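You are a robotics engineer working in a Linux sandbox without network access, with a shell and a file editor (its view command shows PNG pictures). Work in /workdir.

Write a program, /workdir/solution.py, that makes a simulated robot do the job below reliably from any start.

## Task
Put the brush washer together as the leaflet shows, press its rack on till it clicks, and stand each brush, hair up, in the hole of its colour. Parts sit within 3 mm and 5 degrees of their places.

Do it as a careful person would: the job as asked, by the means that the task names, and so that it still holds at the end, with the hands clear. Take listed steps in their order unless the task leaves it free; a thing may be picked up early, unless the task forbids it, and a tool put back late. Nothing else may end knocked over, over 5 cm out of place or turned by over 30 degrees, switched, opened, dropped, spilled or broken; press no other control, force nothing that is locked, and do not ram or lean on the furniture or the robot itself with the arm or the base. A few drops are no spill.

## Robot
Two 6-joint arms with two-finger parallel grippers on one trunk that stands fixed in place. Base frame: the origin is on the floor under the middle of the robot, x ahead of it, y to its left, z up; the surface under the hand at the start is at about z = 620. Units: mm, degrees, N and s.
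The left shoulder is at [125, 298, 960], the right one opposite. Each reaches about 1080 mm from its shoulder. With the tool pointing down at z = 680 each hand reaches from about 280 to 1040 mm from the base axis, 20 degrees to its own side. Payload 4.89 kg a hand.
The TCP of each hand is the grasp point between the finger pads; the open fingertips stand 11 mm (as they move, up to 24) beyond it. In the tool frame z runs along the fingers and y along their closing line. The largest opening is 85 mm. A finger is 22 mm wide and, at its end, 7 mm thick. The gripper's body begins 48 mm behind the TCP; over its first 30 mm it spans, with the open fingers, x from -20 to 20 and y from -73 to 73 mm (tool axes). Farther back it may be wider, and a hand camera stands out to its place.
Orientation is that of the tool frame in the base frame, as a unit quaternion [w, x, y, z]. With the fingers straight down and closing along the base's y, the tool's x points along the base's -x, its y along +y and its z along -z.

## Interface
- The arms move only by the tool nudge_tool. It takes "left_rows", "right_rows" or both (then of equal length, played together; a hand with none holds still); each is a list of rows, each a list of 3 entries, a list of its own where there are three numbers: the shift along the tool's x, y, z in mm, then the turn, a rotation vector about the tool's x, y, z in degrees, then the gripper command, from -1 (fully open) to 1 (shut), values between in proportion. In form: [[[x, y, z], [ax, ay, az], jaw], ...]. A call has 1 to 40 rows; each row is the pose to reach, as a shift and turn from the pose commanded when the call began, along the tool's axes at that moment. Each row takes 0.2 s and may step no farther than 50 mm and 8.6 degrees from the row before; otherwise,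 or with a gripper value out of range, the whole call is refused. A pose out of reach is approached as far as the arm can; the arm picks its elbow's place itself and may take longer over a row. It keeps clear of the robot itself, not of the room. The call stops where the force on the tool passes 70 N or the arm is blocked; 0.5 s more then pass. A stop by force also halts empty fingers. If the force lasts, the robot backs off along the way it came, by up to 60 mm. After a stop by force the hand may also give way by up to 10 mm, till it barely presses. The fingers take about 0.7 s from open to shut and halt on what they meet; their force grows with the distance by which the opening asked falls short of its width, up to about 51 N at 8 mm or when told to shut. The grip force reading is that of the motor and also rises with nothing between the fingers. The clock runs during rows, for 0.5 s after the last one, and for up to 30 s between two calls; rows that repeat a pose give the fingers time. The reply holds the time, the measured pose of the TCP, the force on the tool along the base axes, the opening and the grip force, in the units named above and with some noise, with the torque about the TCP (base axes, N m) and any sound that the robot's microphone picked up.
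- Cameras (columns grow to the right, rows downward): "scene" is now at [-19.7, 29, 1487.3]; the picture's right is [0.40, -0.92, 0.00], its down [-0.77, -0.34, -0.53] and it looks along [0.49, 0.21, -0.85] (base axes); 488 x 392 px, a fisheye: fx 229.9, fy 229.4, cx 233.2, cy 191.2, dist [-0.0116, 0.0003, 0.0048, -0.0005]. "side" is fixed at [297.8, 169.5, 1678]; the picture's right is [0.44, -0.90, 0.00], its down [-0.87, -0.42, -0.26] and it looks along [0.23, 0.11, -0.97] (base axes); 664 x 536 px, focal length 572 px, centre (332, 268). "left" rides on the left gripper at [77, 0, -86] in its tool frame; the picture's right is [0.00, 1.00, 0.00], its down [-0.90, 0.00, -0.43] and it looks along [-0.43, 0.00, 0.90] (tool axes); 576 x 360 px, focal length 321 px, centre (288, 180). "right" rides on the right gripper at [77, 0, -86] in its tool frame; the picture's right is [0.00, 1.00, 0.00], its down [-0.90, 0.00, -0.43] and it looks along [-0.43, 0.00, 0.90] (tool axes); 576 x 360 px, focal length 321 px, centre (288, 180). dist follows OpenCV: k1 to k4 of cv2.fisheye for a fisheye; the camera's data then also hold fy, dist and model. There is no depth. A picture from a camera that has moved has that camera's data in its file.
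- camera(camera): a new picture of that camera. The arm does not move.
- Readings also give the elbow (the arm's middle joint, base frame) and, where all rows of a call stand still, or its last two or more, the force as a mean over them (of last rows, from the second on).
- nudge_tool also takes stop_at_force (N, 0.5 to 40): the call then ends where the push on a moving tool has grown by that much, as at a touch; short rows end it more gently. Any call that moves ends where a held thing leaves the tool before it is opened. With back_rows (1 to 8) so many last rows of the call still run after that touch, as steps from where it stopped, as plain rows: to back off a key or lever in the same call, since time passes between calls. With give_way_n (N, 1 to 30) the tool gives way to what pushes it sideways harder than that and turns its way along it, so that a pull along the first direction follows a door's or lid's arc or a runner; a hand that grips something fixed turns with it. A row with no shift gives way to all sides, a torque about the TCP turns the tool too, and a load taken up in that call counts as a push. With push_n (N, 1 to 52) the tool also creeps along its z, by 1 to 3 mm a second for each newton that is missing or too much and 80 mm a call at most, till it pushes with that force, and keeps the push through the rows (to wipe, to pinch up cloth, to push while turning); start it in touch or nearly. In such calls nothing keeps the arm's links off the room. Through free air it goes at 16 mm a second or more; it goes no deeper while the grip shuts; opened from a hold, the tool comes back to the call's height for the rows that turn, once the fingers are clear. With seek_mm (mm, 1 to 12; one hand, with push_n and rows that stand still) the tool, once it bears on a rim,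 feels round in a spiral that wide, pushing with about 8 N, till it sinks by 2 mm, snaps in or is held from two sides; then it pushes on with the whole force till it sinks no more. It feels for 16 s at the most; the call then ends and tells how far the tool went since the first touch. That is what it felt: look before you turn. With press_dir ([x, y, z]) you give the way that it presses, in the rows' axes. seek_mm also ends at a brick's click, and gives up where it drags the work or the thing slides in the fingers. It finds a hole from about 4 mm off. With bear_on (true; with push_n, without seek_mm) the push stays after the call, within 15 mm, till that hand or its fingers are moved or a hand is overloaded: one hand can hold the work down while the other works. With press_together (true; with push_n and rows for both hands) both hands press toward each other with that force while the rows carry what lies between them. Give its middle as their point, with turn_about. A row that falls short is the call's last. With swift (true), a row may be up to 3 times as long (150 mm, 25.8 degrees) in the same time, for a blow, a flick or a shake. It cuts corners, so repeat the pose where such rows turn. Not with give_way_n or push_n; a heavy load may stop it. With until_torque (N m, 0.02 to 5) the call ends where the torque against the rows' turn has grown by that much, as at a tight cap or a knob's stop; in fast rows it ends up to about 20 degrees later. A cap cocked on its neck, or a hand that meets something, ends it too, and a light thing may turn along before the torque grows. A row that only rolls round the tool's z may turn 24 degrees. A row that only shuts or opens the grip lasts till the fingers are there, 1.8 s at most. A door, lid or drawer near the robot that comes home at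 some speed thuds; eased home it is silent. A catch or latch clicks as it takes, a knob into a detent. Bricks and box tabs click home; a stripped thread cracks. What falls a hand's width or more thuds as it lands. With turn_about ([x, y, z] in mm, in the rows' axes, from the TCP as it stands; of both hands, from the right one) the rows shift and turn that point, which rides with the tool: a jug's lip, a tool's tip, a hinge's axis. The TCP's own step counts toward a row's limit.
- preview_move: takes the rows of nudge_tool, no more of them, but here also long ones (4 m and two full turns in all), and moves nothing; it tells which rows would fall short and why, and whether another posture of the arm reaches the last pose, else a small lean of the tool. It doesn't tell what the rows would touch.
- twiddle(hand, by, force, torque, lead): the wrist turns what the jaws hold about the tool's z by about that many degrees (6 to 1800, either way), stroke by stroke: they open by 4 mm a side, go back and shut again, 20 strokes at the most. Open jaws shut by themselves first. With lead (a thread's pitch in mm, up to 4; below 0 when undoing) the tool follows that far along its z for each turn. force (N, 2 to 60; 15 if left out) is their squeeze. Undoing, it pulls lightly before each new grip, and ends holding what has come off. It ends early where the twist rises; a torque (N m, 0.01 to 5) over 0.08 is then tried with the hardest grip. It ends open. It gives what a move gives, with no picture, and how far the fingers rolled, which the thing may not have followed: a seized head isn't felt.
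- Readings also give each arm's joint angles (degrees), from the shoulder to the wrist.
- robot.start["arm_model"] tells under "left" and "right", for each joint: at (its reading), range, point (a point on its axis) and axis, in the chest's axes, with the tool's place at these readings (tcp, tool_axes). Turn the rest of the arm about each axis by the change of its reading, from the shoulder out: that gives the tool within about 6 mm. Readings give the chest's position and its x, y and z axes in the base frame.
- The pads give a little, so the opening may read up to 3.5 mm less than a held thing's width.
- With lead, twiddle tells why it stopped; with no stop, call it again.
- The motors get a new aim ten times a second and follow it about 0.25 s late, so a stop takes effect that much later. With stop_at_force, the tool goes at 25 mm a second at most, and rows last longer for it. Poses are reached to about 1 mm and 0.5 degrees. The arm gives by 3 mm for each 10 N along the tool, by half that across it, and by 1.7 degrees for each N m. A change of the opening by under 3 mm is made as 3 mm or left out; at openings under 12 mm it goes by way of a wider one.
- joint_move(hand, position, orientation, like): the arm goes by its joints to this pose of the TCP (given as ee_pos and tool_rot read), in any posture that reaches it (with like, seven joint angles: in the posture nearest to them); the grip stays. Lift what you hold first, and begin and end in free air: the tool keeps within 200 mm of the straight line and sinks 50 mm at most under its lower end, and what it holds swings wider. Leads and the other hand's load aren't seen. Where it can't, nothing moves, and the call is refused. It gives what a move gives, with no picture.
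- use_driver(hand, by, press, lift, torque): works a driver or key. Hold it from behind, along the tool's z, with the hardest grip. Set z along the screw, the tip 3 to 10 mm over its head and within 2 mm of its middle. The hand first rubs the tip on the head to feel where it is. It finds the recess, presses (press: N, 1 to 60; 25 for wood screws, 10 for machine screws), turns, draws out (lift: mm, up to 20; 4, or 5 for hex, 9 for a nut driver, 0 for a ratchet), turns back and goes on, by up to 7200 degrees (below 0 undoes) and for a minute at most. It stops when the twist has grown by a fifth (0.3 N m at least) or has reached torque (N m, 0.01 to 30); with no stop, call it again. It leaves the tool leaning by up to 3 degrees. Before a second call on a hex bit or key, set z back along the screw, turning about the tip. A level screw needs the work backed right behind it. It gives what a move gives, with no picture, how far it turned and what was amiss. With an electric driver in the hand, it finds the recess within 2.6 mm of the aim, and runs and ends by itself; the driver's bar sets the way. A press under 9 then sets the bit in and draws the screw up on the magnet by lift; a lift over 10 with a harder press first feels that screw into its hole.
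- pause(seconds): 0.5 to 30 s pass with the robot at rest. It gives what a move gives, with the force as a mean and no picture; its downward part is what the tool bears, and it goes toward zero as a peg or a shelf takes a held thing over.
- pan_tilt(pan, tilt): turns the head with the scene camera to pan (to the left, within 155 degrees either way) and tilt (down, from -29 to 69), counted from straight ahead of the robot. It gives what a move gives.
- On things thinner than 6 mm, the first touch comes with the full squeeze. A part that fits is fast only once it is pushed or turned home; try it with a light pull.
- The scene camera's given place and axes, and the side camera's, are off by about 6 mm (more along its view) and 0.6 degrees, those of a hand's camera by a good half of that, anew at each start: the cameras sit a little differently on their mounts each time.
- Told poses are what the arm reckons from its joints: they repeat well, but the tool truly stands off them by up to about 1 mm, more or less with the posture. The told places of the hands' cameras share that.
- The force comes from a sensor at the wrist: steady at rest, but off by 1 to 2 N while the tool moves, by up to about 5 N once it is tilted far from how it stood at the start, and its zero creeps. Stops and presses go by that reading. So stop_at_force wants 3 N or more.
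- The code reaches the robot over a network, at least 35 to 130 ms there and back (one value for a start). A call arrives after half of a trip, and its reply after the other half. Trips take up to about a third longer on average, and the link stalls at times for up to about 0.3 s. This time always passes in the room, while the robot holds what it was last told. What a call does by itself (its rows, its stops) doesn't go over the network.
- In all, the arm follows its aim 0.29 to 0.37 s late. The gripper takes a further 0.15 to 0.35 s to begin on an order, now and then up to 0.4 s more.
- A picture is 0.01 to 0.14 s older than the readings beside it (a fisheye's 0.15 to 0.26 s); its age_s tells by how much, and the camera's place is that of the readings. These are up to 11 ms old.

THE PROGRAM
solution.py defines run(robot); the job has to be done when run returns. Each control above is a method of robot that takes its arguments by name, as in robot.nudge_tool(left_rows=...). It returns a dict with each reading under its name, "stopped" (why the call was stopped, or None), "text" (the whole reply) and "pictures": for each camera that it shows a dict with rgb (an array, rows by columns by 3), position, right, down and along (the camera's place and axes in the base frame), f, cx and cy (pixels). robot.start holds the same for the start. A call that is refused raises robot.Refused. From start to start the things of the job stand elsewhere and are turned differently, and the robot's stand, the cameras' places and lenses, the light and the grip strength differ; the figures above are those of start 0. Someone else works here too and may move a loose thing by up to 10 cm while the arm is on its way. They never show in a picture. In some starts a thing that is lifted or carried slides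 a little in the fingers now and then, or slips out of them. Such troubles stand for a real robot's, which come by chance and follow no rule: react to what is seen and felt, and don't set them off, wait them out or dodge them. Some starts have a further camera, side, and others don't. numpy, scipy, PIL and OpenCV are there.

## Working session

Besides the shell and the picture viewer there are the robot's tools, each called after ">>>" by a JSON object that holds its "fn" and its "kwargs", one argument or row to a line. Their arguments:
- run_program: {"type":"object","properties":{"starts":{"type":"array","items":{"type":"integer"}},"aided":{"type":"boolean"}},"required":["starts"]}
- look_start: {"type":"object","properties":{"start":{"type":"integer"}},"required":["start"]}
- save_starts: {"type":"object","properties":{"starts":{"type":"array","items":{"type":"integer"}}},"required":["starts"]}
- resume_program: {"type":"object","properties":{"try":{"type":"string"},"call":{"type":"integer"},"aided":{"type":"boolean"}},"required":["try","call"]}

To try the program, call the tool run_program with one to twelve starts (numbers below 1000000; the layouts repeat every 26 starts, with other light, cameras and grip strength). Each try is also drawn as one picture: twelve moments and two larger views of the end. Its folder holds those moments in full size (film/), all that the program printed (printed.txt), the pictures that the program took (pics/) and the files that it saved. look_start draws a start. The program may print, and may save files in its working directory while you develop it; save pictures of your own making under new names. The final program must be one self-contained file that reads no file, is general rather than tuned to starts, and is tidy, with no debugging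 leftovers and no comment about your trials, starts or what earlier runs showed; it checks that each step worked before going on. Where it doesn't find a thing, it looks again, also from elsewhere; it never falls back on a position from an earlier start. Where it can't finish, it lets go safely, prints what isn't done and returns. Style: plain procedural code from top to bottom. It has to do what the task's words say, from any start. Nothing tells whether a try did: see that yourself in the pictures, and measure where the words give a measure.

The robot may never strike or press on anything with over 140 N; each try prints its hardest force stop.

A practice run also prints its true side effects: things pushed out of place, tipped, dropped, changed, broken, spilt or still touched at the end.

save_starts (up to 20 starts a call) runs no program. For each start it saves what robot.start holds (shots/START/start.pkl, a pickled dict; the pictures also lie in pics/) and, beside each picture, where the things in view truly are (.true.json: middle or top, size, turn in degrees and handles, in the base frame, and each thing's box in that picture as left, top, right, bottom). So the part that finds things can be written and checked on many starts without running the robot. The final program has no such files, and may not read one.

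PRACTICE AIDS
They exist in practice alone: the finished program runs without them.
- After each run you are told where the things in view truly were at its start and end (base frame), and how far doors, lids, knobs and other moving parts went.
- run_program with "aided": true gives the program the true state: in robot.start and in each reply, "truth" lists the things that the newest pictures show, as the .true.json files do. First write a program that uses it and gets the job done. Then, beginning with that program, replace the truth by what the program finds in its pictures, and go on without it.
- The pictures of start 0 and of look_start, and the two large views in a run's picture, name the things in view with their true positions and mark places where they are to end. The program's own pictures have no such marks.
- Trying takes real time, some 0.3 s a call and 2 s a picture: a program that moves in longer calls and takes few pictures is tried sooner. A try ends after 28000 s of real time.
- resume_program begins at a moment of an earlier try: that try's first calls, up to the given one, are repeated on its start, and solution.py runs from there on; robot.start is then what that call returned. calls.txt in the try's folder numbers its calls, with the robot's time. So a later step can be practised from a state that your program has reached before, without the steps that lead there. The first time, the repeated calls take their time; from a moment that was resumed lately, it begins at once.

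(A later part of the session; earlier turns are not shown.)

```bash
cd /workdir/dev; cat p3_see.py
```

```text
from p2_arm import *
# ---------------------------------------------------------------- pictures

HUES = {'grey': [(0, 0)], 'wood': [(0.155, -0.21)], 'red': [(0.9, -0.12), (0.6, -0.05)], 'yellow': [(0.21, -1.1)],
        'blue': [(-0.3, 0.42), (-0.13, 0.22)], 'teal': [(-0.8, -0.03), (-0.36, 0)],
        'green': [(-0.55, -0.5), (-0.32, -0.3)]}   # the log of red and of blue over green, in light and in shade
LOOSE, WIDE = (5, 5, 6, 4, 4, 5), (6, 6, 9, 9, 9, 7)   # how far a pose may be off, in mm and degrees
TILTS = [turn(y=pitch) @ turn(x=roll) for pitch in (0, -25, 25) for roll in range(-90, 270, 20)]
AIM = 18   # the middle of what the fingers leave free of a picture lies this far off the tool's z


def told_eye(picture):
    T = shift(*picture['position'])
    T[:3, :3] = Rotation.from_matrix(np.c_[picture['right'], picture['down'], picture['along']]).as_matrix()
    return T


def colour_cast(camera, hues):
    """The tint that best lays grey and wood on the two commonest hues in all of a camera's pictures."""
    counts = np.histogram2d(*hues.T, bins=120, range=[[-0.6, 0.6]] * 2)[0]
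    state.hue_counts[camera] = state.hue_counts.get(camera, 0) + counts
    common = np.log(cv2.GaussianBlur(state.hue_counts[camera], (0, 0), 3) + 1)
    tints = np.array(list(itertools.product(np.arange(-0.2, 0.21, 0.01), repeat=2)))
    scores = sum(sample(common, (tints + HUES[colour])[:, ::-1] * 100 + 59.5) for colour in ('grey', 'wood'))
    return tints[np.argmax(scores - 25 * (tints ** 2).sum(1))]


def view_of(camera, picture):
    """A picture as a pinhole would see it, with the colour of each pixel and the robot as it stood."""
    rgb = picture['rgb']
    lens = np.array([[picture['f'], 0, picture['cx'] - 0.5], [0, picture.get('fy', picture['f']), picture['cy'] - 0.5],
                     [0, 0, 1]])
    if 'dist' in picture:
        model = cv2.fisheye if picture.get('model') == 'fisheye' else cv2
        straight = np.array([[picture['f'], 0, 400], [0, picture['f'], 300], [0, 0, 1]])
        maps = model.initUndistortRectifyMap(lens, picture['dist'], np.eye(3), straight, (800, 600), cv2.CV_32FC1)
        rgb, lens = cv2.remap(rgb, *maps, cv2.INTER_LINEAR), straight
    rgb = cv2.GaussianBlur(rgb.astype(np.float32), (0, 0), 0.6)
    view = SimpleNamespace(camera=camera, holder=tool(camera) if camera in HANDS else told_eye(picture), lens=lens,
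                           rgb=rgb, size=np.array(rgb.shape[1::-1]))
    arms = np.concatenate([arm_now(hand, loaded=False) for hand in HANDS])
    view.arms = arms[np.linalg.norm(arms[:, :3] - eye(view)[:3, 3], axis=1) > arms[:, 3] + 25]
    view.robot = robot_mask(view)
    logs = np.log(cv2.GaussianBlur(rgb, (0, 0), 0.6) + 8)
    hue = logs[..., ::2] - logs[..., 1:2]
    hue -= colour_cast(camera, hue[(rgb.min(-1) > 30) & (rgb.max(-1) < 240) & (view.robot == 0)])
    view.hue = hue
    misses = [np.min([((hue - np.float32(h)) ** 2).sum(-1) for h in shades], axis=0) for shades in HUES.values()]
    nearest = np.argmin(misses, axis=0)
    view.colour = {name: np.uint8(nearest == k) for k, name in enumerate(HUES)}
    view.likeness = {name: view.colour[colour] for name, colour in COLOURS.items()}
    warmth = hue @ HUES['wood'][0] / np.sum(np.square(HUES['wood']))
    grey = np.maximum(1 - view.colour['wood'], np.clip(3.4 - 4 * warmth, 0, 1))   # in the shade it takes on wood's hue
    view.likeness.update(rack=grey, basin=grey, comb=grey * (view.colour['grey'] | view.colour['wood']))
    view.likeness['yellow brush'] = np.clip(-0.6 - 2 * hue[..., 1], 0, 1) * (hue[..., 0] > 0)   # it pales in a sheen
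    return view


def snap(camera):
    return view_of(camera, state.robot.camera(camera=camera)['pictures'][camera])


def eye(view):
    return view.holder @ state.mounts.get(view.camera, np.eye(4))


def project(view, points):
    p = apply(inv(eye(view)), points) @ view.lens.T
    return p[..., :2] / np.maximum(p[..., 2:], 1)


def on_plane(view, pixels, height):
    """Where the rays of these pixels meet a level plane."""
    C = eye(view)
    rays = (np.asarray(pixels) - view.lens[:2, 2]) / view.lens.diagonal()[:2] @ C[:3, :2].T + C[:3, 2]
    return C[:3, 3] + rays * (height - C[2, 3]) / np.minimum(rays[..., 2:], -1e-3)


def sample(image, pixels):
    flat = pixels.reshape(len(pixels), -1, 2).astype(np.float32)
    how = cv2.INTER_CUBIC if image.ndim == 3 else cv2.INTER_LINEAR
    return cv2.remap(image.astype(np.float32), flat, None, how).reshape(pixels.shape[:-1] + image.shape[2:])


def silhouette(view, groups):
    """The pixels that convex bodies cover, each given by points."""
    mask = np.zeros(view.rgb.shape[:2], np.uint8)
    for pixels, depth in zip(project(view, groups), apply(inv(eye(view)), groups)[..., 2]):
        if (depth > 10).any():
            cv2.fillConvexPoly(mask, cv2.convexHull(np.int32(pixels[depth > 10] * 8)), 1, shift=3)
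    return mask


def robot_mask(view):
    around = unit(lattice(np.array([box(-1, 1, -1, 1, -1, 1)]), 4))
    arms = view.arms[:, None, :3] + (view.arms[:, 3, None, None] + 5) * around
    return silhouette(view, arms) | silhouette(view, apply(state.chest, lattice(TRUNK[:1], 9)))


def things(without):
    """The name and pose of each part that has been seen, whether it is held or not."""
    held = {load[0]: tool(hand) @ load[1] for hand, load in state.held.items() if load}
    return {name: T for name, T in {**state.places, **held}.items() if name != without}


def screens(without):
    """The boxes that can hide a part."""
    solids = [(T, SHAPES[name]) for name, T in things(without).items()]
    return solids + [(state.chest, TRUNK[:1])] + (leaflet_solids() if state.leaflet is not None else [])


def in_sight(points, origin, solids, balls=np.zeros((0, 4)), slack=3.0):
    """Which points can be seen from the origin. What lies within the slack of a point does not hide it."""
    rays, lengths = unit(origin - points), np.linalg.norm(origin - points, axis=1)[:, None]
    along = rays @ (balls[:, :3] - origin).T
    missed = ((balls[:, :3] - origin) ** 2).sum(1) - along ** 2 > (balls[:, 3] + 1) ** 2
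    free = (missed | (along > 0) | (-along > lengths)).all(1)
    for T, boxes in solids:
        steps = (rays @ T[:3, :3] + 1e-9)[:, None, None]
        reach = (boxes + [[0.03], [-0.03]] - apply(inv(T), points)[:, None, None]) / steps
        enter, leave = reach.min(2).max(-1), reach.max(2).min(-1)
        free &= ~((leave > np.maximum(enter, slack)) & (enter < lengths)).any(1)
    return free


# ---------------------------------------------------------------- fitting a part's edges to pictures

def edge_clues(name, T, view, reach):
    """For each edge in sight: its place, its pull per mm, its weight, and the steps in the picture beside it."""
    C = eye(view)
    pieces = apply(T, edges(name, apply(inv(T), C[:3, 3])))
    ends = project(view, pieces)
    keep = (apply(inv(C), pieces)[..., 2].min(1) > 20) & ((ends > 3) & (ends < view.size - 4)).all((1, 2))
    pieces = pieces[keep & (np.linalg.norm(ends[:, 1] - ends[:, 0], axis=1) > 2.5)]
    probes = (np.array([[0.85, 0.15], [0.15, 0.85]]) @ pieces).reshape(-1, 3)
    seen = in_sight(probes, C[:3, 3], screens(name), view.arms)
    if name not in BRUSHES:
        seen &= in_sight(probes, C[:3, 3], [(T, SHAPES[name])], slack=0)
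    pieces = pieces[seen.reshape(-1, 2).all(1)]
    if len(pieces) < 3:
        return None
    ends, places = project(view, pieces), pieces.mean(1)
    mid, span = ends.mean(1), ends[:, 1] - ends[:, 0]
    normal = unit(span[:, ::-1] * [-1, 1])
    across = np.arange(-reach - 2, reach + 2.1, 0.5)
    spots = (mid[:, None, None] + span[:, None, None] * np.linspace(-0.35, 0.35, 5)[:, None, None]
             + normal[:, None, None] * across[:, None])
    profile, coloured = sample(view.rgb, spots).mean(1), sample(view.likeness[name], spots).mean(1)
    slope = np.linalg.norm(profile[:, 2:] - profile[:, :-2], axis=-1)
    before, here, after = slope[:, 2:-4], slope[:, 3:-3], slope[:, 4:-2]
    noise = 2 + 0.025 * profile[:, 4:-4].mean(-1)
    strength = (here >= before) * (here >= after) * here ** 2 / (here ** 2 + noise ** 2)
    cover = silhouette(view, apply(T, lumps(name)))
    for side, share in ((-2, coloured[:, :-8]), (2, coloured[:, 8:])):
        inside = sample(cover, mid + side * normal)[:, None]
        strength *= inside * (0.15 + 0.85 * share) + (1 - inside) * (1 - 0.5 * share)
    offsets = across[4:-4] + np.clip(0.25 * (before - after) / np.minimum(before - 2 * here + after, -1e-6), -0.3, 0.3)
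    best = np.argsort(-strength, axis=1)[:, :2 + int(reach) // 5]
    local = apply(inv(C), places)
    pull = np.c_[normal, -(normal * local[:, :2]).sum(1) / local[:, 2]] * view.lens[0, 0] / local[:, 2:] @ C[:3, :3].T
    weights = np.clip(np.linalg.norm(span, axis=1) / 14, 0.4, 1)
    return places, pull, weights, np.take_along_axis(offsets, best, 1), np.take_along_axis(strength, best, 1)


def leverage(frame, places, pull):
    """How many pixels each edge moves for each mm and each degree of a motion in this frame."""
    pull = pull @ frame[:3, :3]
    return np.c_[pull, np.radians(np.cross(apply(inv(frame), places), pull))]


def likeliest(J, weights, offsets, strengths, mean, spread, blur, starts):
    """The motion that lays most edges on steps in the picture, sought from several starts with a shrinking blur."""
    x = np.r_[np.zeros((1, len(mean))), state.random.normal(mean, spread, (starts, len(mean)))]
    for sigma in np.geomspace(blur, 0.6, 7):
        shares = strengths * np.exp(-0.5 * ((offsets - (x @ J.T)[..., None]) / sigma) ** 2)
        total = shares.sum(-1) + 0.08
        scale = weights / total / sigma ** 2
        normal = (scale * shares.sum(-1))[:, None] * J.T @ J + np.diag(spread ** -2.0)
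        x = np.linalg.solve(normal, ((scale * (shares * offsets).sum(-1)) @ J + mean / spread ** 2)[..., None])[..., 0]
    return x[np.argmax(np.log(total) @ weights - 0.5 * (((x - mean) / spread) ** 2).sum(1))]


def fit(name, T, views, spread, frame=None, calibrate=False, slack=0.4):
    """Fits a part's pose to pictures. The spread tells how far it may be off, along and about the frame's axes.

    Gives the pose, the views shifted to agree on it, the share of the edges that were found and their weight.
    The slack tells how far the views after the first may be shifted. It can refine the camera's mount too.
    """
    frame = level(T @ shift(*middle(name))) if frame is None else frame
    spread = np.r_[spread, np.repeat([2.5, 0.4] if calibrate else [1e-3, 1e-3], 3),
                   np.repeat([0.3 if views[1:] else 1e-3] + [slack] * len(views[1:]), 3)]
    x, first, hand = np.zeros(len(spread)), T, views[0].camera
    mount, views = state.mounts[hand], [SimpleNamespace(**vars(view)) for view in views]
    holders = [view.holder for view in views]
    nearest = min(np.linalg.norm(eye(view)[:3, 3] - centre(name, T)) for view in views)
    doubt = (spread[:3].max() + spread[3:6].max() + spread[6]) * views[0].lens[0, 0] / nearest
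    for reach, starts in ((int(np.clip(2 * doubt, 4, 30)), 40), (int(np.clip(doubt / 2, 3, 8)), 8), (3, 0), (2, 0)):
        rows = []
        for k, view in enumerate(views):
            clues = edge_clues(name, T, view, reach)
            if clues:
                own = np.kron(np.eye(len(views))[k], -clues[1])
                J = np.c_[leverage(frame @ pose(x[:6]), *clues[:2]), -leverage(eye(view), *clues[:2]), own]
                rows.append((J, *clues[2:]))
        if not rows:
            return SimpleNamespace(pose=first, views=views, share=0.0, weight=0.0, merit=0.0)
        J, weights, offsets, strengths = map(np.concatenate, zip(*rows))
        step = likeliest(J, weights, offsets, strengths, -x, spread, max(reach / 5, 0.8), starts)
        x += step
        T = frame @ pose(x[:6]) @ inv(frame) @ first
        state.mounts[hand] = mount @ pose(x[6:12] * calibrate)
        for view, holder, error in zip(views, holders, x[12:].reshape(-1, 3)):
            view.holder = shift(*error) @ holder
    hits = (np.minimum(strengths / 0.3, 1) * (np.abs(offsets - (J @ step)[:, None]) < 1)).max(1)
    show(name, T, views, hits @ weights / weights.sum(), weights.sum(), x) #DEV
    return SimpleNamespace(pose=T, views=views, share=hits @ weights / weights.sum(), weight=weights.sum(),
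                           merit=(hits - 0.5) @ weights)


# ---------------------------------------------------------------- finding things in pictures

def marks(boxes, count, colour, weight):
    """Points that should show a colour, or, with a weight below zero, should not."""
    return np.unique(lattice(np.array(boxes), count).reshape(-1, 3), axis=0), colour, weight


def scan(views, expected, frame, span):
    """The level pose near a frame at which the points of a thing best show their colours, and how well (0 to 1)."""
    terms = [(view, points, weight, cv2.GaussianBlur((2.0 * view.colour[colour] - 1) * (1 - view.robot), (0, 0), 1.5))
             for view in views for points, colour, weight in expected]
    tries = state.random.uniform(-1, 1, (8000, 3)) * span
    for narrow in (0.08, 0.04, 0.02, 0.01, 0.005):
        cos, sin = np.cos(np.radians(tries[:, 2:])), np.sin(np.radians(tries[:, 2:]))
        scores = 0
        for view, points, weight, image in terms:
            x, y, z = points.T
            moved = np.stack([tries[:, :1] + cos * x - sin * y, tries[:, 1:2] + sin * x + cos * y, z + 0 * cos], -1)
            scores += weight * sample(image, project(view, apply(frame, moved))).mean(1)
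        best = tries[np.argsort(-scores)[:30]]
        tries = np.r_[best, state.random.normal(np.repeat(best, 20, axis=0), narrow * np.array(span))]
    quality = scores.max() / sum(abs(weight) for _, _, weight in expected)
    return frame @ shift(*best[0, :2]) @ turn(z=best[0, 2]), quality


def scan_for_board(view):
    """A grey basin on a wooden table, with no wood to the table's sides."""
    top, sides = -BOARD_THICKNESS, (-1, 1)
    expected = [marks([box(-100, 42, -100, 100, 20, 68)], 4, 'grey', 2),
                marks([box(-195, 495, s * 400, s * 492, top, top) for s in sides], 4, 'wood', 2),
                marks([box(-90, 10, s * 135, s * 160, 40, 40) for s in sides], 3, 'wood', 1),
                marks([box(-195, -115, -120, 120, 0, 0), box(130, 170, -120, 120, 0, 0)], 4, 'wood', 1),
                marks([box(-100, 495, s * 508, s * 550, top, top) for s in sides], 4, 'wood', -2)]
    return scan([view], expected, shift(550, 0, TABLE_TOP + BOARD_THICKNESS), (400, 700, 80))


def scan_for_leaflet(views):
    """A grey sheet that leans back, with wood before it and beside it."""
    lean, half = np.degrees(np.arctan2(LEAFLET_DEPTH / 2, LEAFLET_HEIGHT)), LEAFLET_WIDTH / 2
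    face = shift(x=-LEAFLET_DEPTH / 2) @ turn(y=lean)
    expected = [marks([box(0, 0, 4 - half, half - 4, 3, 12), box(0, 0, 4 - half, half - 4, 30, 110)], 5, 'grey', 2),
                marks([box(0, 0, s * (half + 4), s * (half + 20), 0, 110) for s in (-1, 1)], 3, 'wood', 1),
                marks([box(-12, -3, -half, half, 0, 0)], 5, 'wood', 1)]
    expected = [(apply(face, points), colour, weight) for points, colour, weight in expected]
    return scan(views, expected, state.board @ shift(300, 0, -BOARD_THICKNESS), (80, 220, 20))


def patches_of(name, view):
    """The pixels where a part could show, and the numbered patches of its colour among them."""
    covered, grey = view.robot.copy(), COLOURS[name] == 'grey'
    for T, boxes in screens(name):
        if grey or boxes is not SHAPES['basin']:
            covered |= silhouette(view, apply(T, lattice(boxes, 9 if boxes.max() > 200 else 2)))
    ground = apply(inv(state.board), on_plane(view, np.dstack(np.meshgrid(*map(np.arange, view.size))), TABLE_TOP))
    margin = -6 if grey else 100
    on_table = ((ground[..., :2] > TABLE[0, :2] - margin) & (ground[..., :2] < TABLE[1, :2] + margin)).all(-1)
    free = np.uint8(on_table) * (1 - cv2.dilate(covered, np.ones((5, 5))))
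    coloured = 1 - view.colour['wood'] if name == 'basin' else view.colour[COLOURS[name]]
    coloured = cv2.morphologyEx(coloured * free, cv2.MORPH_OPEN, np.ones((3, 3)))
    return free, cv2.connectedComponents(coloured)[1]


def slide_onto(name, T, view, free, patch, span):
    """Shifts a pose over the table to where its silhouette overlaps a patch most. Gives the overlap too."""
    cover = silhouette(view, apply(T, lumps(name)))
    u, v, w, h = cv2.boundingRect(cover)
    if w * h == 0:
        return 0.0, T
    window = (w + 2 * span, h + 2 * span), (u + (w - 1) / 2, v + (h - 1) / 2)
    both, shown = (cv2.matchTemplate(cv2.getRectSubPix(layer, *window), np.float32(cover[v:v + h, u:u + w]),
                                     cv2.TM_CCORR) for layer in (patch, free))
    _, overlap, _, offset = cv2.minMaxLoc(both / (0.7 * shown + 0.3 * cover.sum() + patch.sum() - both))
    here = centre(name, T)
    return overlap, shift(*on_plane(view, project(view, here) + offset - span, here[2]) - here) @ T


def search(name, view, attitudes):
    """Poses on the board whose silhouette fits a patch of the part's colour, each with its overlap, the best first."""
    free, labels = patches_of(name, view)
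    labels[[0, -1]], labels[:, [0, -1]], free[[0, -1]], free[:, [0, -1]] = 0, 0, 0, 0
    areas, free, found = np.bincount(labels.ravel()), np.float32(free), []
    floor = shift(z=state.board[2, 3] + (RAIL_HEIGHT / 2 if name in BRUSHES else -2))
    poses = [floor @ turn(z=yaw) @ T for T in [resting(name, A) for A in attitudes] for yaw in range(0, 360, 10)]
    for k in [k for k in 1 + np.argsort(-areas[1:])[:4] if areas[k] > 150]:
        patch, pixel = np.float32(labels == k), np.argwhere(labels == k).mean(0)[::-1]
        placed = [shift(*on_plane(view, pixel, centre(name, T)[2])[:2]) @ T for T in poses]
        ranked = sorted((slide_onto(name, T, view, free, patch, 30) for T in placed), key=lambda entry: -entry[0])
        for n, (_, T) in enumerate(ranked[:8 + len(attitudes) // 2]):
            if all(apart(T, U)[1] > 25 for _, U in ranked[:n]):
                about = shift(*centre(name, T))
                found.append(max((slide_onto(name, about @ turn(z=yaw) @ inv(about) @ T, view, free, patch, 20)
                                  for yaw in range(-8, 9, 2)), key=lambda entry: entry[0]))
    return sorted(found, key=lambda entry: -entry[0])


def tumbled(name, views):
    """Poses of any tilt that suit the last view, each raised along its line of sight to suit the other views."""
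    def coloured(T):
        covers = [(silhouette(view, apply(T, lumps(name))), view.colour[COLOURS[name]]) for view in views[:-1]]
        return sum((cover & colour).sum() / (cover.sum() + 1) for cover, colour in covers)

    poses = []
    for _, T in search(name, views[-1], RESTS[name] + TILTS[:18 if name in BRUSHES else None])[:14]:
        ray = eye(views[-1])[:3, 3] - centre(name, T)
        poses.append(max((shift(*ray * rise / ray[2]) @ T for rise in (6, 0, *range(12, 85, 6))), key=coloured))
    return poses


def shown_share(name, T, view):
    """The share of a part's outline box that is in the picture and that nothing known covers."""
    pixels = project(view, apply(T, lumps(name).reshape(-1, 3)))
    cover = silhouette(view, apply(T, lumps(name)))
    in_frame = ((pixels > -12) & (pixels < view.size + 12)).all()
    return in_frame * (cover * patches_of(name, view)[0]).sum() / max(cover.sum(), 1)


def ring_match(T, views):
    """How many of the rack's rings show their colour where this pose puts them, less those that do not."""
    total = 0.0
    for view, (colour, x) in itertools.product(views, RINGS.items()):
        points, origin = apply(T, circle([x, 0, RACK_TOP + 0.1], 9)[:, 0]), eye(view)[:3, 3]
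        pixels = project(view, points)
        seen = in_sight(points, origin, screens('rack'), view.arms) & ((pixels > 0) & (pixels < view.size)).all(1)
        if unit(origin - points[0]) @ T[:3, 2] > 0.2:
            red, blue = sample(view.hue, pixels).T
            signs = {'red': [red + blue / 2 - 0.1], 'yellow': [red, -blue - 0.3], 'green': [-red - 0.03, -blue - 0.1]}
            total += np.mean(seen * (np.clip(np.min(signs[colour], axis=0) / 0.1, 0, 1.3) - 0.3))
    return total


def lookalikes(name, T):
    """The pose, and the half turns of it that may be mistaken for it."""
    halves = {'long divider': 'z', 'scrub plate': 'z', 'rack': 'xyz', 'comb': '', 'short divider': '', 'basin': ''}
    about = shift(z=HANDLE[-1, 0] / 2) if name in BRUSHES else shift(*middle(name) * [0, 0, 1])
    return [T] + [T @ about @ turn(**{axis: 180}) @ inv(about) for axis in halves.get(name, 'y')]


def right_way_round(name, T, views):
    """The pose as it is, or for the rack that half turn of it which its rings show."""
    return max(lookalikes(name, T), key=lambda U: ring_match(U, views)) if name == 'rack' else T


def best_fit(name, poses, views, spread, frame=None):
    fits = [fit(name, T, views, spread, frame) for T in poses]
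    if name == 'rack':
        for result in fits:
            result.merit += 10 * ring_match(result.pose, views)
    return max(fits, key=lambda result: result.merit)


def fit_anyhow(name, views):
    """Fits a part that may lie in any way. None if nothing in the pictures looks like it."""
    poses = tumbled(name, views)
    return best_fit(name, lookalikes(name, best_fit(name, poses, views, WIDE).pose), views, LOOSE) if poses else None


def spot(names, view):
    """Notes the places of those of the parts that a picture shows nearly whole."""
    found = [(overlap, name, T) for name in names for overlap, T in search(name, view, RESTS[name]) if overlap > 0.55]
    log('spot', [(name[:3], round(overlap, 2)) for overlap, name, _ in found]) #DEV
    for overlap, name, T in sorted(found, key=lambda entry: -entry[0]):
        if name not in state.places and shown_share(name, T, view) > 0.7:
            rivals = [U for rival, same, U in found if same == name and rival > overlap - 0.08
                      and np.linalg.norm(centre(name, U) - centre(name, T)) < 45]
            result = best_fit(name, rivals, [view], LOOSE)
            if result.share > 0.55:
                state.places[name] = result.pose
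    for name in names:
        result = fit_anyhow(name, [view]) if name in state.last_seen and name not in state.places else None
        if result and result.share > 0.65 and shown_share(name, result.pose, view) > 0.4:
            state.places[name] = result.pose


def forget(name):
    """Notes that a part is not where it was thought to be."""
    state.last_seen[name] = centre(name, state.places.pop(name))


def recheck(names, view):
    """Looks anew for those of the parts that a picture should show well and does not."""
    shown = [name for name in names if name in state.places and shown_share(name, state.places[name], view) > 0.8]
    moved = [name for name in shown if fit(name, state.places[name], [view], (2, 2, 2, 1, 1, 1)).share < 0.5]
    for name in moved:
        forget(name)
    spot(moved, view)
```

```bash
cd /workdir/dev; cat p4_look.py
```

```text
from p3_see import *
# ---------------------------------------------------------------- looking

POOR_VIEWS = {'rack': [(0, 0, 1.5), (0.4, 0, 0), (-0.4, 0, 0)],
              **dict.fromkeys(BRUSHES, [(0, 0, 1), (0, 0, -1)])}   # directions in which a look tells little


def cheapest(options, extra, patience=40):
    """Yields options, the cheapest first. Their extra cost is worked out for at most so many possible ones ahead."""
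    waiting = []
    for n, (cost, option) in enumerate(sorted(options, key=lambda entry: entry[0]) + [(np.inf, None)]):
        while waiting and (waiting[0][0] <= cost or len(waiting) >= patience):
            yield heapq.heappop(waiting)[::2]
        total = np.inf if option is None else cost + extra(option)
        if total < np.inf:
            heapq.heappush(waiting, (total, n, option))


def strain(hand, q):
    """A cost that grows as a joint nears the end of its range."""
    return 3 / (np.abs(q - state.ranges[hand]).min() + 2)


def neighbour_of(hand):
    """Balls over the other arm as it will stand: where it is while it holds something, or else at home."""
    return arm_now(other(hand)) if state.held[other(hand)] else state.parked[other(hand)]


def make_room(hand):
    if not state.held[other(hand)]:
        go_home(other(hand))


def look(hands, points, distance, elevation, shun=(), name=None, keep_out=()):
    """Takes a picture of some points with one of the hands, if possible not along the directions to shun.

    Gives None if there is no place to take it from.
    """
    target, world, solids = points.mean(0), surroundings(), screens(name)
    neighbours = {hand: neighbour_of(hand) for hand in hands}
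    options = []
    for heading, steeper in itertools.product(range(0, 360, 15), (0, 14, -14, -26, 28)):
        gaze = shift(*target) @ turn(z=heading) @ turn(y=elevation + steeper - 90) @ DOWN
        alike = sum(max(side @ turn(z=heading)[:3, 0] + 0.3, 0) ** 2 for side in shun)
        for hand, farther in itertools.product(hands, (0, 60, 140, 220, 280, 340, 420)):
            T = gaze @ shift(z=-distance - farther) @ turn(y=AIM) @ shift(*-state.mounts[hand][:3, 3])
            q = solve(hand, T)
            if q is not None:
                cost = np.abs(q - joints(hand)).mean() / 40 + abs(steeper) / 20 + farther / 60 + 3 * alike
                options.append((cost + strain(hand, q) + (not is_home(other(hand))), (hand, T, q)))

    def hindrance(option):
        hand, T, q = option
        load = state.held[hand]
        if clearance(hand, q, width(hand) if load else OPEN, load, world, np.concatenate([neighbours[hand], *keep_out])) < 22:
            return np.inf
        arms = np.concatenate([neighbours[hand][neighbours[hand][:, 3] > 2], *arm_balls(hand, q, OPEN)[:3]])
        hidden = 1 - in_sight(points, (T @ state.mounts[hand])[:3, 3], solids, arms).mean()
        return 6 * hidden + 15 * hidden ** 2

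    for _, (hand, T, _) in itertools.islice(cheapest(options, hindrance, 100), 6):
        make_room(hand)
        if travel(hand, T):
            set_fingers(hand, state.opening[hand] if state.held[hand] else OPEN)
            rest()
            log('look', hand, name, round(np.linalg.norm((T @ state.mounts[hand])[:3, 3] - target))) #DEV
            return snap(hand)
    return None


def headings(views, target):
    return [unit((target - eye(view)[:3, 3]) * [1, 1, 0]) for view in views]


def points_on(name):
    """Some points of a part where it now is, spread around its middle."""
    T, points = things(None)[name], part_balls(name)[:, :3]
    points = apply(T, points[::len(points) // 25 + 1])
    return points - points.mean(0) + centre(name, T)


def look_at(hands, name, earlier=(), distance=240, elevation=60, shun=()):
    """Takes a picture of a part, from another side than the earlier ones."""
    points = points_on(name)
    view = look(hands, points, distance, elevation, [*headings(earlier, points.mean(0)), *shun], name)
    if view is None:
        raise Trouble(f'there was no place from which to see the {name}')
    return view


def move_washer(change):
    """Notes a change in the pose of the basin. What has been fitted to it goes along."""
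    for name in ['basin'] + state.done:
        state.places[name] = change @ state.places[name]


def refit_washer(name, views):
    """Notes where the washer stands by one of its parts in the first view. Gives the views shifted to agree on that."""
    result = fit(name, state.places[name], views, (3, 3, 1, 0.2, 0.2, 1), slack=2.5)
    log('washer', name, float(result.share), float(result.weight)) #DEV
    if result.share < 0.6:
        state.washer_lost = True
        raise Trouble(f'the {name} was not where it had been')
    back = views[0].holder @ inv(result.views[0].holder)
    move_washer(back @ result.pose @ inv(state.places[name]))
    for view in result.views:
        view.holder = back @ view.holder
    return result.views


def find_board():
    """Finds the table with the head's camera, turning the head until it shows."""
    view = view_of('scene', state.robot.start['pictures']['scene'])
    for pan in (0, 40, -40, 80, -80, None):
        state.board, quality = scan_for_board(view)
        log('board', twist(state.board), float(quality)) #DEV
        if quality > 0.45:
            return view
        if pan is not None:
            note(state.robot.pan_tilt(pan=pan, tilt=55))
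            rest(1)
            view = snap('scene')
    raise Trouble('the table with the basin was not found')


def find_basin(hands):
    """Looks for the basin, with what has been fitted to it, about where it was last seen."""
    def fit_at(T):
        move_washer(T @ inv(state.places['basin']))
        return fit('basin', T, views[-1:], (12, 12, 4, 1, 1, 4))

    last, views = state.places['basin'], []
    for distance in (400, 400, 480, 480):
        views.append(look_at(hands, 'basin', views, distance, elevation=72))
        washer = {name: state.places.pop(name) for name in ['basin'] + state.done}
        guesses = [shift(*T[:2, 3] - last[:2, 3]) @ last @ turn(z=yaw) @ shift(x=back)
                   for overlap, T in search('basin', views[-1], UPRIGHT) if overlap > 0.45
                   for yaw in (0, (twist(inv(last) @ T)[5] + 90) % 180 - 90) for back in (0, -20)]
        state.places.update(washer)
        result = fit_at(max(map(fit_at, guesses + [last]), key=lambda result: result.merit).pose)
        state.washer_lost = result.share < 0.78 or result.weight < 60
        log('basin', len(guesses), float(result.share), float(result.weight), twist(result.pose)) #DEV
        found = last if state.washer_lost else shift(z=last[2, 3] - result.pose[2, 3]) @ level(result.pose)
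        move_washer(found @ inv(state.places['basin']))
        if not state.washer_lost:
            return
    raise Trouble('the basin was not found')


def calibrate(hand, doubt):
    """Works out how a hand's camera sits on its mount, from pictures of the basin taken from several sides.

    The doubt tells by about how many mm the basin's place may be off.
    """
    views, told = [], state.mounts[hand]
    for _ in range(6):
        views.append(look_at([hand], 'basin', views, distance=280, elevation=68))
        if len(views) >= 3:
            spread = np.array([1, 1, 0.4, 0.04, 0.04, 0.3]) * doubt
            rough = fit('basin', state.places['basin'], views, spread, calibrate=True)
            result = fit('basin', rough.pose, views, spread / 2, calibrate=True)
            if result.share > 0.7:
                move_washer(result.pose @ inv(state.places['basin']))
                return views
            state.mounts[hand] = told
    raise Trouble(f'the pictures of the {hand} camera did not agree')


def survey(names):
    """Looks over the table, patch by patch and from changing sides, until these parts have been seen."""
    patches = [(0, 300), (0, -300), (150, -330), (150, 330), (-90, 300), (-90, -300), (0, 0), (170, 0)]
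    for name in set(names) & set(state.last_seen) - set(things(None)):
        here = tuple(apply(inv(state.board), state.last_seen[name])[:2])
        patches = sorted(patches + [here], key=lambda patch: np.hypot(*np.subtract(patch, here)))
    views, state.searching = {patch: [] for patch in patches}, True
    for x, y in patches * 2:
        missing = [name for name in STEPS if name not in things(None)]
        if not set(missing) & set(names):
            break
        points = apply(state.board, lattice(np.array([box(x - 90, x + 90, y - 130, y + 130, 90, 90)]), 3)[0])
        view = look(HANDS, points, 400, 72, headings(views[x, y], points.mean(0)))
        if view:
            views[x, y].append(view)
            spot(missing, view)
    state.searching = False


def inspect(name):
    """Looks closely at a part from two sides or more, to know its pose and which way round it lies."""
    views = []
    for _ in range(7):
        if name not in state.places:
            survey([name])
        if name not in state.places:
            break
        T, hands = state.places[name], [views[0].camera] if views else HANDS
        shun, standing = [T[:3, :3] @ side for side in POOR_VIEWS.get(name, [])], name in BRUSHES and T[2, 2] > 0.8
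        views.append(look_at(hands, name, views, elevation=38 if standing else 60, shun=shun))
        recheck([loose for loose in STEPS if loose not in state.done + [name]], views[-1])
        result = best_fit(name, lookalikes(name, T), views, LOOSE)
        if result.share < 0.85:
            result = max(filter(None, (result, fit_anyhow(name, views))), key=lambda result: result.merit)
        log('inspect', name, len(views), float(result.share), twist(inv(state.board) @ result.pose)) #DEV
        state.places[name] = unrolled(result.pose) if name in BRUSHES else result.pose
        if result.share < (0.65 if views[1:] else 0.5):
            forget(name)
            views = []
        elif len(views) > (2 if result.share < 0.8 or name == 'rack' and ring_match(result.pose, views) < 1.5 else 1):
            return
    raise Trouble(f'the {name} could not be made out')


def get_bearings():
    """Finds the table, a place for each arm to wait, the true mounts of the cameras, the leaflet and the parts."""
    scene = find_board()
    state.places['basin'] = state.board
    find_basin(['right'])
    state.board = level(state.places['basin'])
    for hand in ('right', 'left'):
        choose_home(hand)
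        go_home(hand)
    log('homes', *state.homes.values(), state.ranges['left'][1]) #DEV
    near, far = sorted(HANDS, key=lambda hand: (state.backward[hand] or state.ranges[hand][1, 1] <= 0,
                                                apart(state.shoulders[hand], state.board)[0]))
    views = calibrate(near, 5) + calibrate(far, 0.5)
    state.board = level(state.places['basin'])
    front = look(HANDS, apply(state.board, [[210, y, 30] for y in (-200, 0, 200)]), 480, 55)
    state.leaflet = scan_for_leaflet([view for view in (scene, front, *views) if view])[0]
    log('leaflet', twist(inv(state.board) @ state.leaflet)) #DEV
    survey(STEPS)
```

```bash
cd /workdir/dev; sed -n 1,350p p5_job.py
```

```text
from p4_look import *
# ---------------------------------------------------------------- choosing grips

PINCHES = {   # a point that the fingertips reach past, the axis along which they close, the width there, and a cost
    'long divider': [((x, 0, z), 'y', 4, cost) for x in (-35, 35) for z, cost in ((45, 0), (60, 1))]
                    + [((x, 0, z), 'x', 30, 1) for x in (-35, 35) for z in (71, 75)]
                    + [((0, y, 32.4), 'z', 65, 0) for y in (-2.1, 2.1)],
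    'short divider': [((x, 0, z), 'y', 4, cost) for x, z, cost in ((0, 45, 0), (0, 60, 1), (-28, 40, 1), (28, 40, 1))]
                     + [((0, 0, z), 'x', 30, 1) for z in (71, 75)]
                     + [((x, y, 32.4), 'z', 65, 0) for x in (-30, 30) for y in (-2.1, 2.1)],
    'scrub plate': [((0, 26.4, z), axis, span, cost + (z - 45) / 15) for z in (45, 55, 65)
                    for axis, span, cost in (('y', 6, 0), ('x', 28, 0.5))]
                   + [((x, y, 3), 'z', 6, 2) for x in (-50, 50) for y in (-30, 30)],
    'comb': [((x, 0, 13), 'y', 8, abs(x) / 40) for x in (-55, -35, -18, 0, 18, 35, 55)]
            + [((x, 0, 15), 'z', 30, abs(x) / 100) for x in (-64, -18, 0, 18, 64)],
    'rack': [((x, 0, z), 'y', 34, abs(x) / 30 + (z - 35) / 15) for x in (-45, -25, 0, 25, 45) for z in (35, 48)]
            + [((x, 0, 31), 'z', 62, abs(x) / 50) for x in (-52, -26, 0, 26, 52)],
    **{name: [((0, 0, z), 'y', 10.5, abs(z - 110) / 30) for z in (80, 95, 110, 125)] for name in BRUSHES}}
RAKE = 'green brush'   # its ferrule is round, so it can be held there to push things with its butt
PINCHES[RAKE].append(((0, 0, 152), 'y', 9, 6))
ENTRY = {'long divider': 65, 'short divider': 65, 'scrub plate': 65, 'comb': 11, 'rack': 7,
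         **dict.fromkeys(BRUSHES, RACK_TOP - HOLE_FLOOR)}   # how high over its seat a part begins to go in
STANDS = {'long divider': FLAT, 'short divider': FLAT, 'scrub plate': UPRIGHT, 'comb': ON_END, 'rack': UPRIGHT + ON_END,
          **dict.fromkeys(BRUSHES, ON_END[:1])}   # how a part is set down for its last grip
LIES = {'scrub plate': RESTS['scrub plate'], 'comb': UPRIGHT + [turn(x=100), turn(x=-100)], 'rack': FLAT}   # and before
IN_THE_PADS = np.array([1, 0, 1, 0, 1, 0])   # the ways in which a part can slide and turn between the fingers
STANDOFF, HOVER = 50, 40
ROOM_TO_LET_GO = 9
WORST = 25   # the highest cost of a move that is still made


def pad_contact(name, G, span):
    """The area in which a pad meets a part, for a tool pose in the part's frame."""
    tip, areas = fingertip(span), []
    x, z = (grid.ravel() for grid in np.meshgrid(np.arange(-10.25, 11, 1.5), np.arange(tip - 0.75, tip - 37, -1.5)))
    for side in (-1, 1):
        points = apply(G, np.c_[x, np.full_like(x, side * (span / 2 - 0.7)), z])[:, None]
        areas.append(((points > SHAPES[name][:, 0]) & (points < SHAPES[name][:, 1])).all(2).any(1).sum() * 1.5 ** 2)
    return min(areas)


@lru_cache(None)
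def grips(name):
    """The ways to hold a part: the tool's pose in the part's frame, the width, the opening on approach, a cost."""
    axes, found = {'x': turn(z=90), 'y': np.eye(4), 'z': turn(x=90)}, []
    reaches = [(0, 16), (0, 11), (0, 7), (0, 3.5)] + [(corner, depth) for corner in (-11, 11) for depth in (12, 6, 2)]
    for (point, axis, span, cost), angle, (corner, depth) in itertools.product(PINCHES[name], range(0, 360, 9), reaches):
        G = shift(*point) @ axes[axis] @ DOWN @ turn(y=angle) @ shift(corner, 0, depth - fingertip(span))
        area = pad_contact(name, G, span)
        if area > 6 and (corner == 0 or angle % 90):
            cost += (16 - depth) / 6 + abs(corner) / 7 + max(45 / np.sqrt(area) - 3, 0)
            for flipped, room in itertools.product((G, G @ turn(z=180)), (18, 9)):
                overhang = max(apply(inv(flipped), lattice(SHAPES[name]))[..., 0].max() - 65, 0)
                end_on = max(70 - np.hypot(*apply(flipped, CAMERA[:3])[:2]), 0) * (name in BRUSHES)
                found.append(SimpleNamespace(pose=flipped, width=span, opening=min(span + room, OPEN),
                                             cost=cost + (room < 18) / 2 + overhang / 50 + end_on / 30))
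    return found


def slant(T):
    """How far a tool pose is from pointing straight down."""
    return np.degrees(np.arccos(np.clip(-T[2, 2], -1, 1)))


def leaning(T):
    """A cost for a tool pose that does not point straight down."""
    return (slant(T) / 35) ** 2 if slant(T) < 62 and abs(T[2, 1]) < 0.7 else np.inf


def tightness(hand, checks):
    """A cost for little room around the arm. Each check is a tool pose, an opening, a load and the surroundings."""
    cost = 0
    for T, opening, load, world in checks:
        q = solve(hand, T)
        gap = clearance(hand, q, opening, load, world, state.parked[other(hand)])
        if gap < 0.3:
            return np.inf
        cost = max(cost, 3 / gap + strain(hand, q))
    return cost


def placing_cost(hand, name, grip, T, rise, full, bare):
    """The cost of lowering a part to a pose and letting go. The surroundings are given with and without it there."""
    P, opening = T @ grip.pose, min(grip.width + ROOM_TO_LET_GO, OPEN)
    checks = [(P @ shift(z=-back), opening, None, full) for back in (0, STANDOFF / 2, STANDOFF)]
    return tightness(hand, checks + [(shift(z=rise) @ P, grip.width, (name, inv(grip.pose)), bare)])


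def seats(name):
    """The poses in which a part may end, each with a cost."""
    if name in BRUSHES:
        hole = state.places['rack'] @ shift(BRUSHES[name], 0, HOLE_FLOOR)
        return [(hole @ turn(z=90 + roll), 0 if roll % 180 == 0 else 4) for roll in range(0, 360, 30)]
    return [(state.places['basin'] @ SEATS[name] @ turn(z=roll), 0) for roll in (0, 180)[:1 + (name in REVERSIBLE)]]


def seat_planner(name):
    """Gives a function that tells, for a hand and a grip, the cost of its best seat and that seat's number."""
    options, bare, known = seats(name), surroundings(without=[name]), {}
    worlds = [surroundings(more={name: seat}) for seat, _ in options]

    def best_seat(hand, grip):
        key = hand, grip.pose.tobytes()
        if key not in known:
            costs = [(cost, n) for n, (seat, cost) in enumerate(options) if slant(seat @ grip.pose) < 75]
            known[key] = next(cheapest(costs, lambda n: placing_cost(
                hand, name, grip, options[n][0], ENTRY[name] + HOVER, worlds[n], bare)), (np.inf, None))
        return known[key]

    return best_seat


def suitable_grips(name, T, attitudes):
    """The grips that suit a part both at a pose and in one of the attitudes, with their costs, the cheapest first."""
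    costs = [(grip.cost + leaning(T @ grip.pose) + min(leaning(A @ grip.pose) for A in attitudes), grip)
             for grip in grips(name) if T[2, :3] @ grip.pose[:3, 2] < 0]
    return sorted((entry for entry in costs if entry[0] < WORST), key=lambda entry: entry[0])


def mistrust(name, grip):
    """A cost for a grip that is like those that have failed."""
    return sum(4 for part, G in state.misses if part == name and np.abs(G - grip.pose).max(0) @ [1, 1, 1, 0.05] < 1.5)


def pick_options(name, T, attitudes, onward, patience):
    """Yields the cost, the hand and the grip of the ways to pick up a part at a pose.

    It is to be set down in one of the attitudes, at a cost that the onward function tells.
    """
    full, bare = surroundings(more={name: T}), surroundings(without=[name])
    waiting = {hand: 0 if is_home(other(hand)) else 0.3 for hand in HANDS}
    options = [(cost + mistrust(name, grip) + waiting[hand] + state.random.uniform(0, 2 * state.troubles), (hand, grip))
               for cost, grip in suitable_grips(name, T, attitudes) for hand in HANDS]

    def extra(option):
        hand, grip = option
        P = T @ grip.pose
        checks = [(P @ shift(z=-back), grip.opening, None, full) for back in (0, STANDOFF / 2, STANDOFF)]
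        checks += [(shift(z=rise) @ P, grip.width, None, bare) for rise in (0, STANDOFF)]
        cost = tightness(hand, checks)
        return cost if cost == np.inf else cost + onward(hand, grip)[0]

    return cheapest(options, extra, patience)


def free_places(name, attitudes):
    """Poses in which a part can rest on the board or the table, near where it is and near the basin, with costs."""
    here, bare, spots, found = centre(name, things(None)[name]), surroundings(without=[name]), [], []
    for x, y in itertools.product(range(-125, 451, 25), range(-450, 451, 25)):
        on_board = inset(apply(state.board, [x, y, 0]), BOARD[0]) > 0
        F = state.board @ shift(x, y, 0 if on_board else -BOARD_THICKNESS)
        low, high = (gap_to_things(carry(F, np.array([[0, 0, z, 0]])), bare) for z in (25, 90))
        if low > 24:
            detour = np.linalg.norm(F[:2, 3] - here[:2]) / 200 + max(200 - inset(F[:3, 3], TABLE), 0) / 80
            spots.append((detour + (90 - high) / 20 + (not on_board), on_board, F))
    for cost, on_board, F in sorted(spots, key=lambda entry: entry[0])[:90:3]:
        for attitude, yaw in itertools.product(attitudes, range(0, 360, 30)):
            T = F @ turn(z=yaw) @ resting(name, attitude)
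            corners = apply(inv(state.board) @ T, lattice(SHAPES[name]))[..., :2]
            low, high = BOARD[0 if on_board else 1, :, :2]
            if ((corners > low + 6) & (corners < high - 6)).all():
                found.append((cost, T))
    return [(cost, T) for cost, T in found if gap_to_things(carry(shift(z=12) @ T, part_balls(name)), bare) > 9]


def stand_planner(name, attitudes, onward, drop=0):
    """Gives a function that tells, for a hand and a grip, the cost of a good place to set a part down, and that pose."""
    places = [(cost, shift(z=drop) @ T) for cost, T in free_places(name, attitudes)]
    bare, known = surroundings(without=[name]), {}

    def best_stand(hand, grip):
        def extra(n):
            T = places[n][1]
            if solve(hand, T @ grip.pose) is None:
                return np.inf
            cost = placing_cost(hand, name, grip, T, HOVER, surroundings(more={name: T}), bare)
            if cost < np.inf and n not in known:
                known[n] = onward(T)
            return cost + known.get(n, 0)

        options = sorted((cost, n) for n, (cost, T) in enumerate(places) if slant(T @ grip.pose) < 70)
        cost, n = next(cheapest(options[:150], extra, 6), (np.inf, None))
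        return cost, None if n is None else places[n][1]

    return best_stand


def planners(name):
    """Yields the attitudes in which a part is set down next, with their planner: for no new grip, for one, for two."""
    def leads_on(attitude, later, onward):
        return any(onward(hand, grip)[0] < np.inf for _, grip in suitable_grips(name, attitude, later) for hand in HANDS)

    stage = UPRIGHT, seat_planner(name)
    for table in (STANDS, LIES):
        yield stage
        attitudes = [attitude for attitude in table.get(name, []) if leads_on(attitude, *stage)]
        if not attitudes:
            return
        stage = attitudes, stand_planner(name, attitudes, lambda T, then=stage: next(
            pick_options(name, T, *then, 3), [np.inf])[0])
    yield stage


def ways_to_pick(name):
    """Yields a few ways to pick up a part: first those that take it straight to its place."""
    for stage, patience in zip(planners(name), (40, 8, 2)):
        yield from itertools.islice(pick_options(name, state.places[name], *stage, patience), 4)


# ---------------------------------------------------------------- taking and letting go

def holder_of(name):
    return next((hand for hand, load in state.held.items() if load and load[0] == name), None)


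def grip_of(hand):
    """The grip on a held part: the one that was taken, with what the part has slid and turned between the pads since."""
    taken = state.taken[hand]
    return SimpleNamespace(pose=taken @ pose(twist(inv(state.held[hand][1] @ taken)) * IN_THE_PADS), width=state.spans[hand])


def take(hand, name, grip):
    """Comes up to a part, looks once more, grips it and lifts it. False if the hand cannot get there."""
    go_home(other(hand))
    set_fingers(hand, grip.opening)
    if not travel(hand, state.places[name] @ grip.pose @ shift(z=-STANDOFF)):
        return False
    rest()
    result = fit(name, state.places[name], [snap(hand)], (1.5, 1.5, 1, 0.5, 0.5, 0.7))
    if result.share < 0.55 and result.weight > 4:
        raise Trouble(f'the {name} was no longer where it had been')
    goal, stroke = result.pose @ grip.pose, fingertip(grip.width) - fingertip(grip.opening)
    on_floor = gap_to_things(carry(goal, hand_balls(round(grip.width))), surroundings(without=[name])) < 1.8
    if not move(hand, goal @ shift(z=-STANDOFF)) and not move(hand, goal @ shift(z=-4), 5, stop_at_force=6):
        if move(hand, goal @ shift(z=on_floor * (stroke + 3)), 0.7, stop_at_force=4):
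            move(hand, tool(hand) @ shift(z=-stroke - 0.5))
        log('arrived', twist(inv(goal) @ tool(hand))) #DEV
        if apart(tool(hand), goal)[0] < stroke + 4:
            set_fingers(hand, 0)
    if abs(width(hand) - grip.width + 0.5) > 2.5 or state.opening[hand]:
        set_fingers(hand, grip.opening)
        move(hand, goal @ shift(z=-STANDOFF))
        state.misses.append((name, grip.pose))
        raise Trouble(f'the {name} was not gripped')
    state.taken[hand] = grip.pose @ pose(twist(inv(goal) @ tool(hand)) * IN_THE_PADS)
    state.held[hand], state.spans[hand] = (name, inv(state.taken[hand])), width(hand)
    del state.places[name]
    stopped = move(hand, shift(z=STANDOFF) @ state.aim[hand], 5, stop_at_force=30)
    if stopped:
        raise Trouble(f'the {name} could not be lifted: {stopped}')
    return True


def let_go(hand):
    """Takes the push off, opens the fingers a little and draws them back."""
    name, H = state.held[hand]
    move(hand, tool(hand))
    state.places[name], state.held[hand] = tool(hand) @ H, None
    set_fingers(hand, min(state.spans[hand] + ROOM_TO_LET_GO, OPEN))
    move(hand, state.aim[hand] @ shift(z=-STANDOFF), 8)


def fetch(name, options):
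    """Picks a part up in the first of these ways that the hand can get to. Gives that hand, or None."""
    for cost, (hand, grip) in options:
        log('pick', name, hand, float(cost), twist(grip.pose), grip.opening) #DEV
        if take(hand, name, grip):
            return hand
    return None


def post_watcher(hand, poses):
    """Has the other hand look at a held part from the side, clear of these tool poses. Gives the cameras that see it."""
    name, flat = state.held[hand][0], np.cross(tool(hand)[:3, 1], [0, 0, 1])
    angles = [q for q in (solve(hand, T) for T in poses) if q is not None]
    keep_out = [np.concatenate(arm_balls(hand, q, width(hand) + ROOM_TO_LET_GO)) for q in angles]
    points = np.r_[points_on(name), points_on(name) - [0, 0, 30]]
    seen = look([other(hand)], points, 270, 38, [flat, -flat], name, keep_out)
    return [hand, other(hand)] if seen else [hand]


def check_hold(hand, views):
    """Sees how a part lies between the fingers, where it can slide and turn. The hand's own view comes first.

    False if the part could not be made out.
    """
    name, H, frame = state.held[hand][0], inv(grip_of(hand).pose), views[0].holder
    result = best_fit(name, [frame @ H], views, (1.5, 0.4, 1.5, 0.3, 1, 0.3), frame)
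    if result.share < 0.88 or name == 'rack' and ring_match(result.pose, views) < 0.5:
        down = -frame[2, :3] * [1, 0, 1]
        slid = [frame @ shift(*sag * down) @ turn(y=angle) @ H for sag in range(0, 49, 12) for angle in range(-30, 31, 15)]
        wide = best_fit(name, slid, views, (6, 0.5, 6, 0.3, 6, 0.3), frame)
        result = wide if wide.merit > 1.1 * max(result.merit, 0) + 2.5 else result
    log('hold?', name, float(result.share), float(result.weight)) #DEV
    if result.share < 0.6:
        return False
    T = right_way_round(name, result.pose, result.views)
    state.taken[hand] = inv(T) @ result.pose @ state.taken[hand]
    state.held[hand] = name, inv(result.views[0].holder) @ T
    log('hold', name, twist(state.held[hand][1] @ inv(H))) #DEV
    return True


def set_down(hand, T):
    """Lowers a held part to a resting pose until it touches, and lets go."""
    name = state.held[hand][0]

    def over(height):
        return shift(z=height) @ T @ inv(state.held[hand][1])

    make_room(hand)
    if not travel(hand, over(HOVER)):
        raise Trouble(f'the {name} could not be brought to a free place')
    rest()
    check_hold(hand, [snap(hand)])
    if not move(hand, over(HOVER)) and not move(hand, over(5), 5, stop_at_force=5):
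        move(hand, over(-12), 0.7, stop_at_force=4)
    log('stood', twist(inv(T) @ tool(hand) @ state.held[hand][1])) #DEV
    let_go(hand)


def put_aside(hand):
    """Sets a held part down at a free place: as it can rest, or else as it is held, if need be from a little above."""
    name = state.held[hand][0]
    as_held = things(None)[name].copy()
    as_held[:3, 3] = 0
    for attitudes, drop in itertools.product((STANDS[name] + LIES.get(name, []), [as_held]), (0, 10, 25)):
        T = stand_planner(name, attitudes, lambda T: 0, drop)(hand, grip_of(hand))[1]
        if T is not None:
            return set_down(hand, T)
    raise Trouble(f'there was no free place for the {name}')


# ---------------------------------------------------------------- pushing a part to where it can be gripped

SHUT_FINGERS = SimpleNamespace(pose=DOWN @ shift(z=-fingertip(0)), width=0)   # as if they held a rod that ends with them
RUN_UP, LONGEST_PUSH = 6, 85


def pick_cost(name, T, stages):
    return next((cost for stage in stages for cost, _ in pick_options(name, T, *stage, 2)), np.inf)


def better_places(name):
    """Free, straight shifts that let a part be gripped, or else bring a far one nearer. The cheapest come first."""
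    T, bare, stages, found = state.places[name], surroundings(without=[name]), list(planners(name))[:2], []
    here = centre(name, T)

    def room(step):
        return gap_to_things(carry(shift(z=5) @ shift(*step) @ T, part_balls(name)), bare)
```

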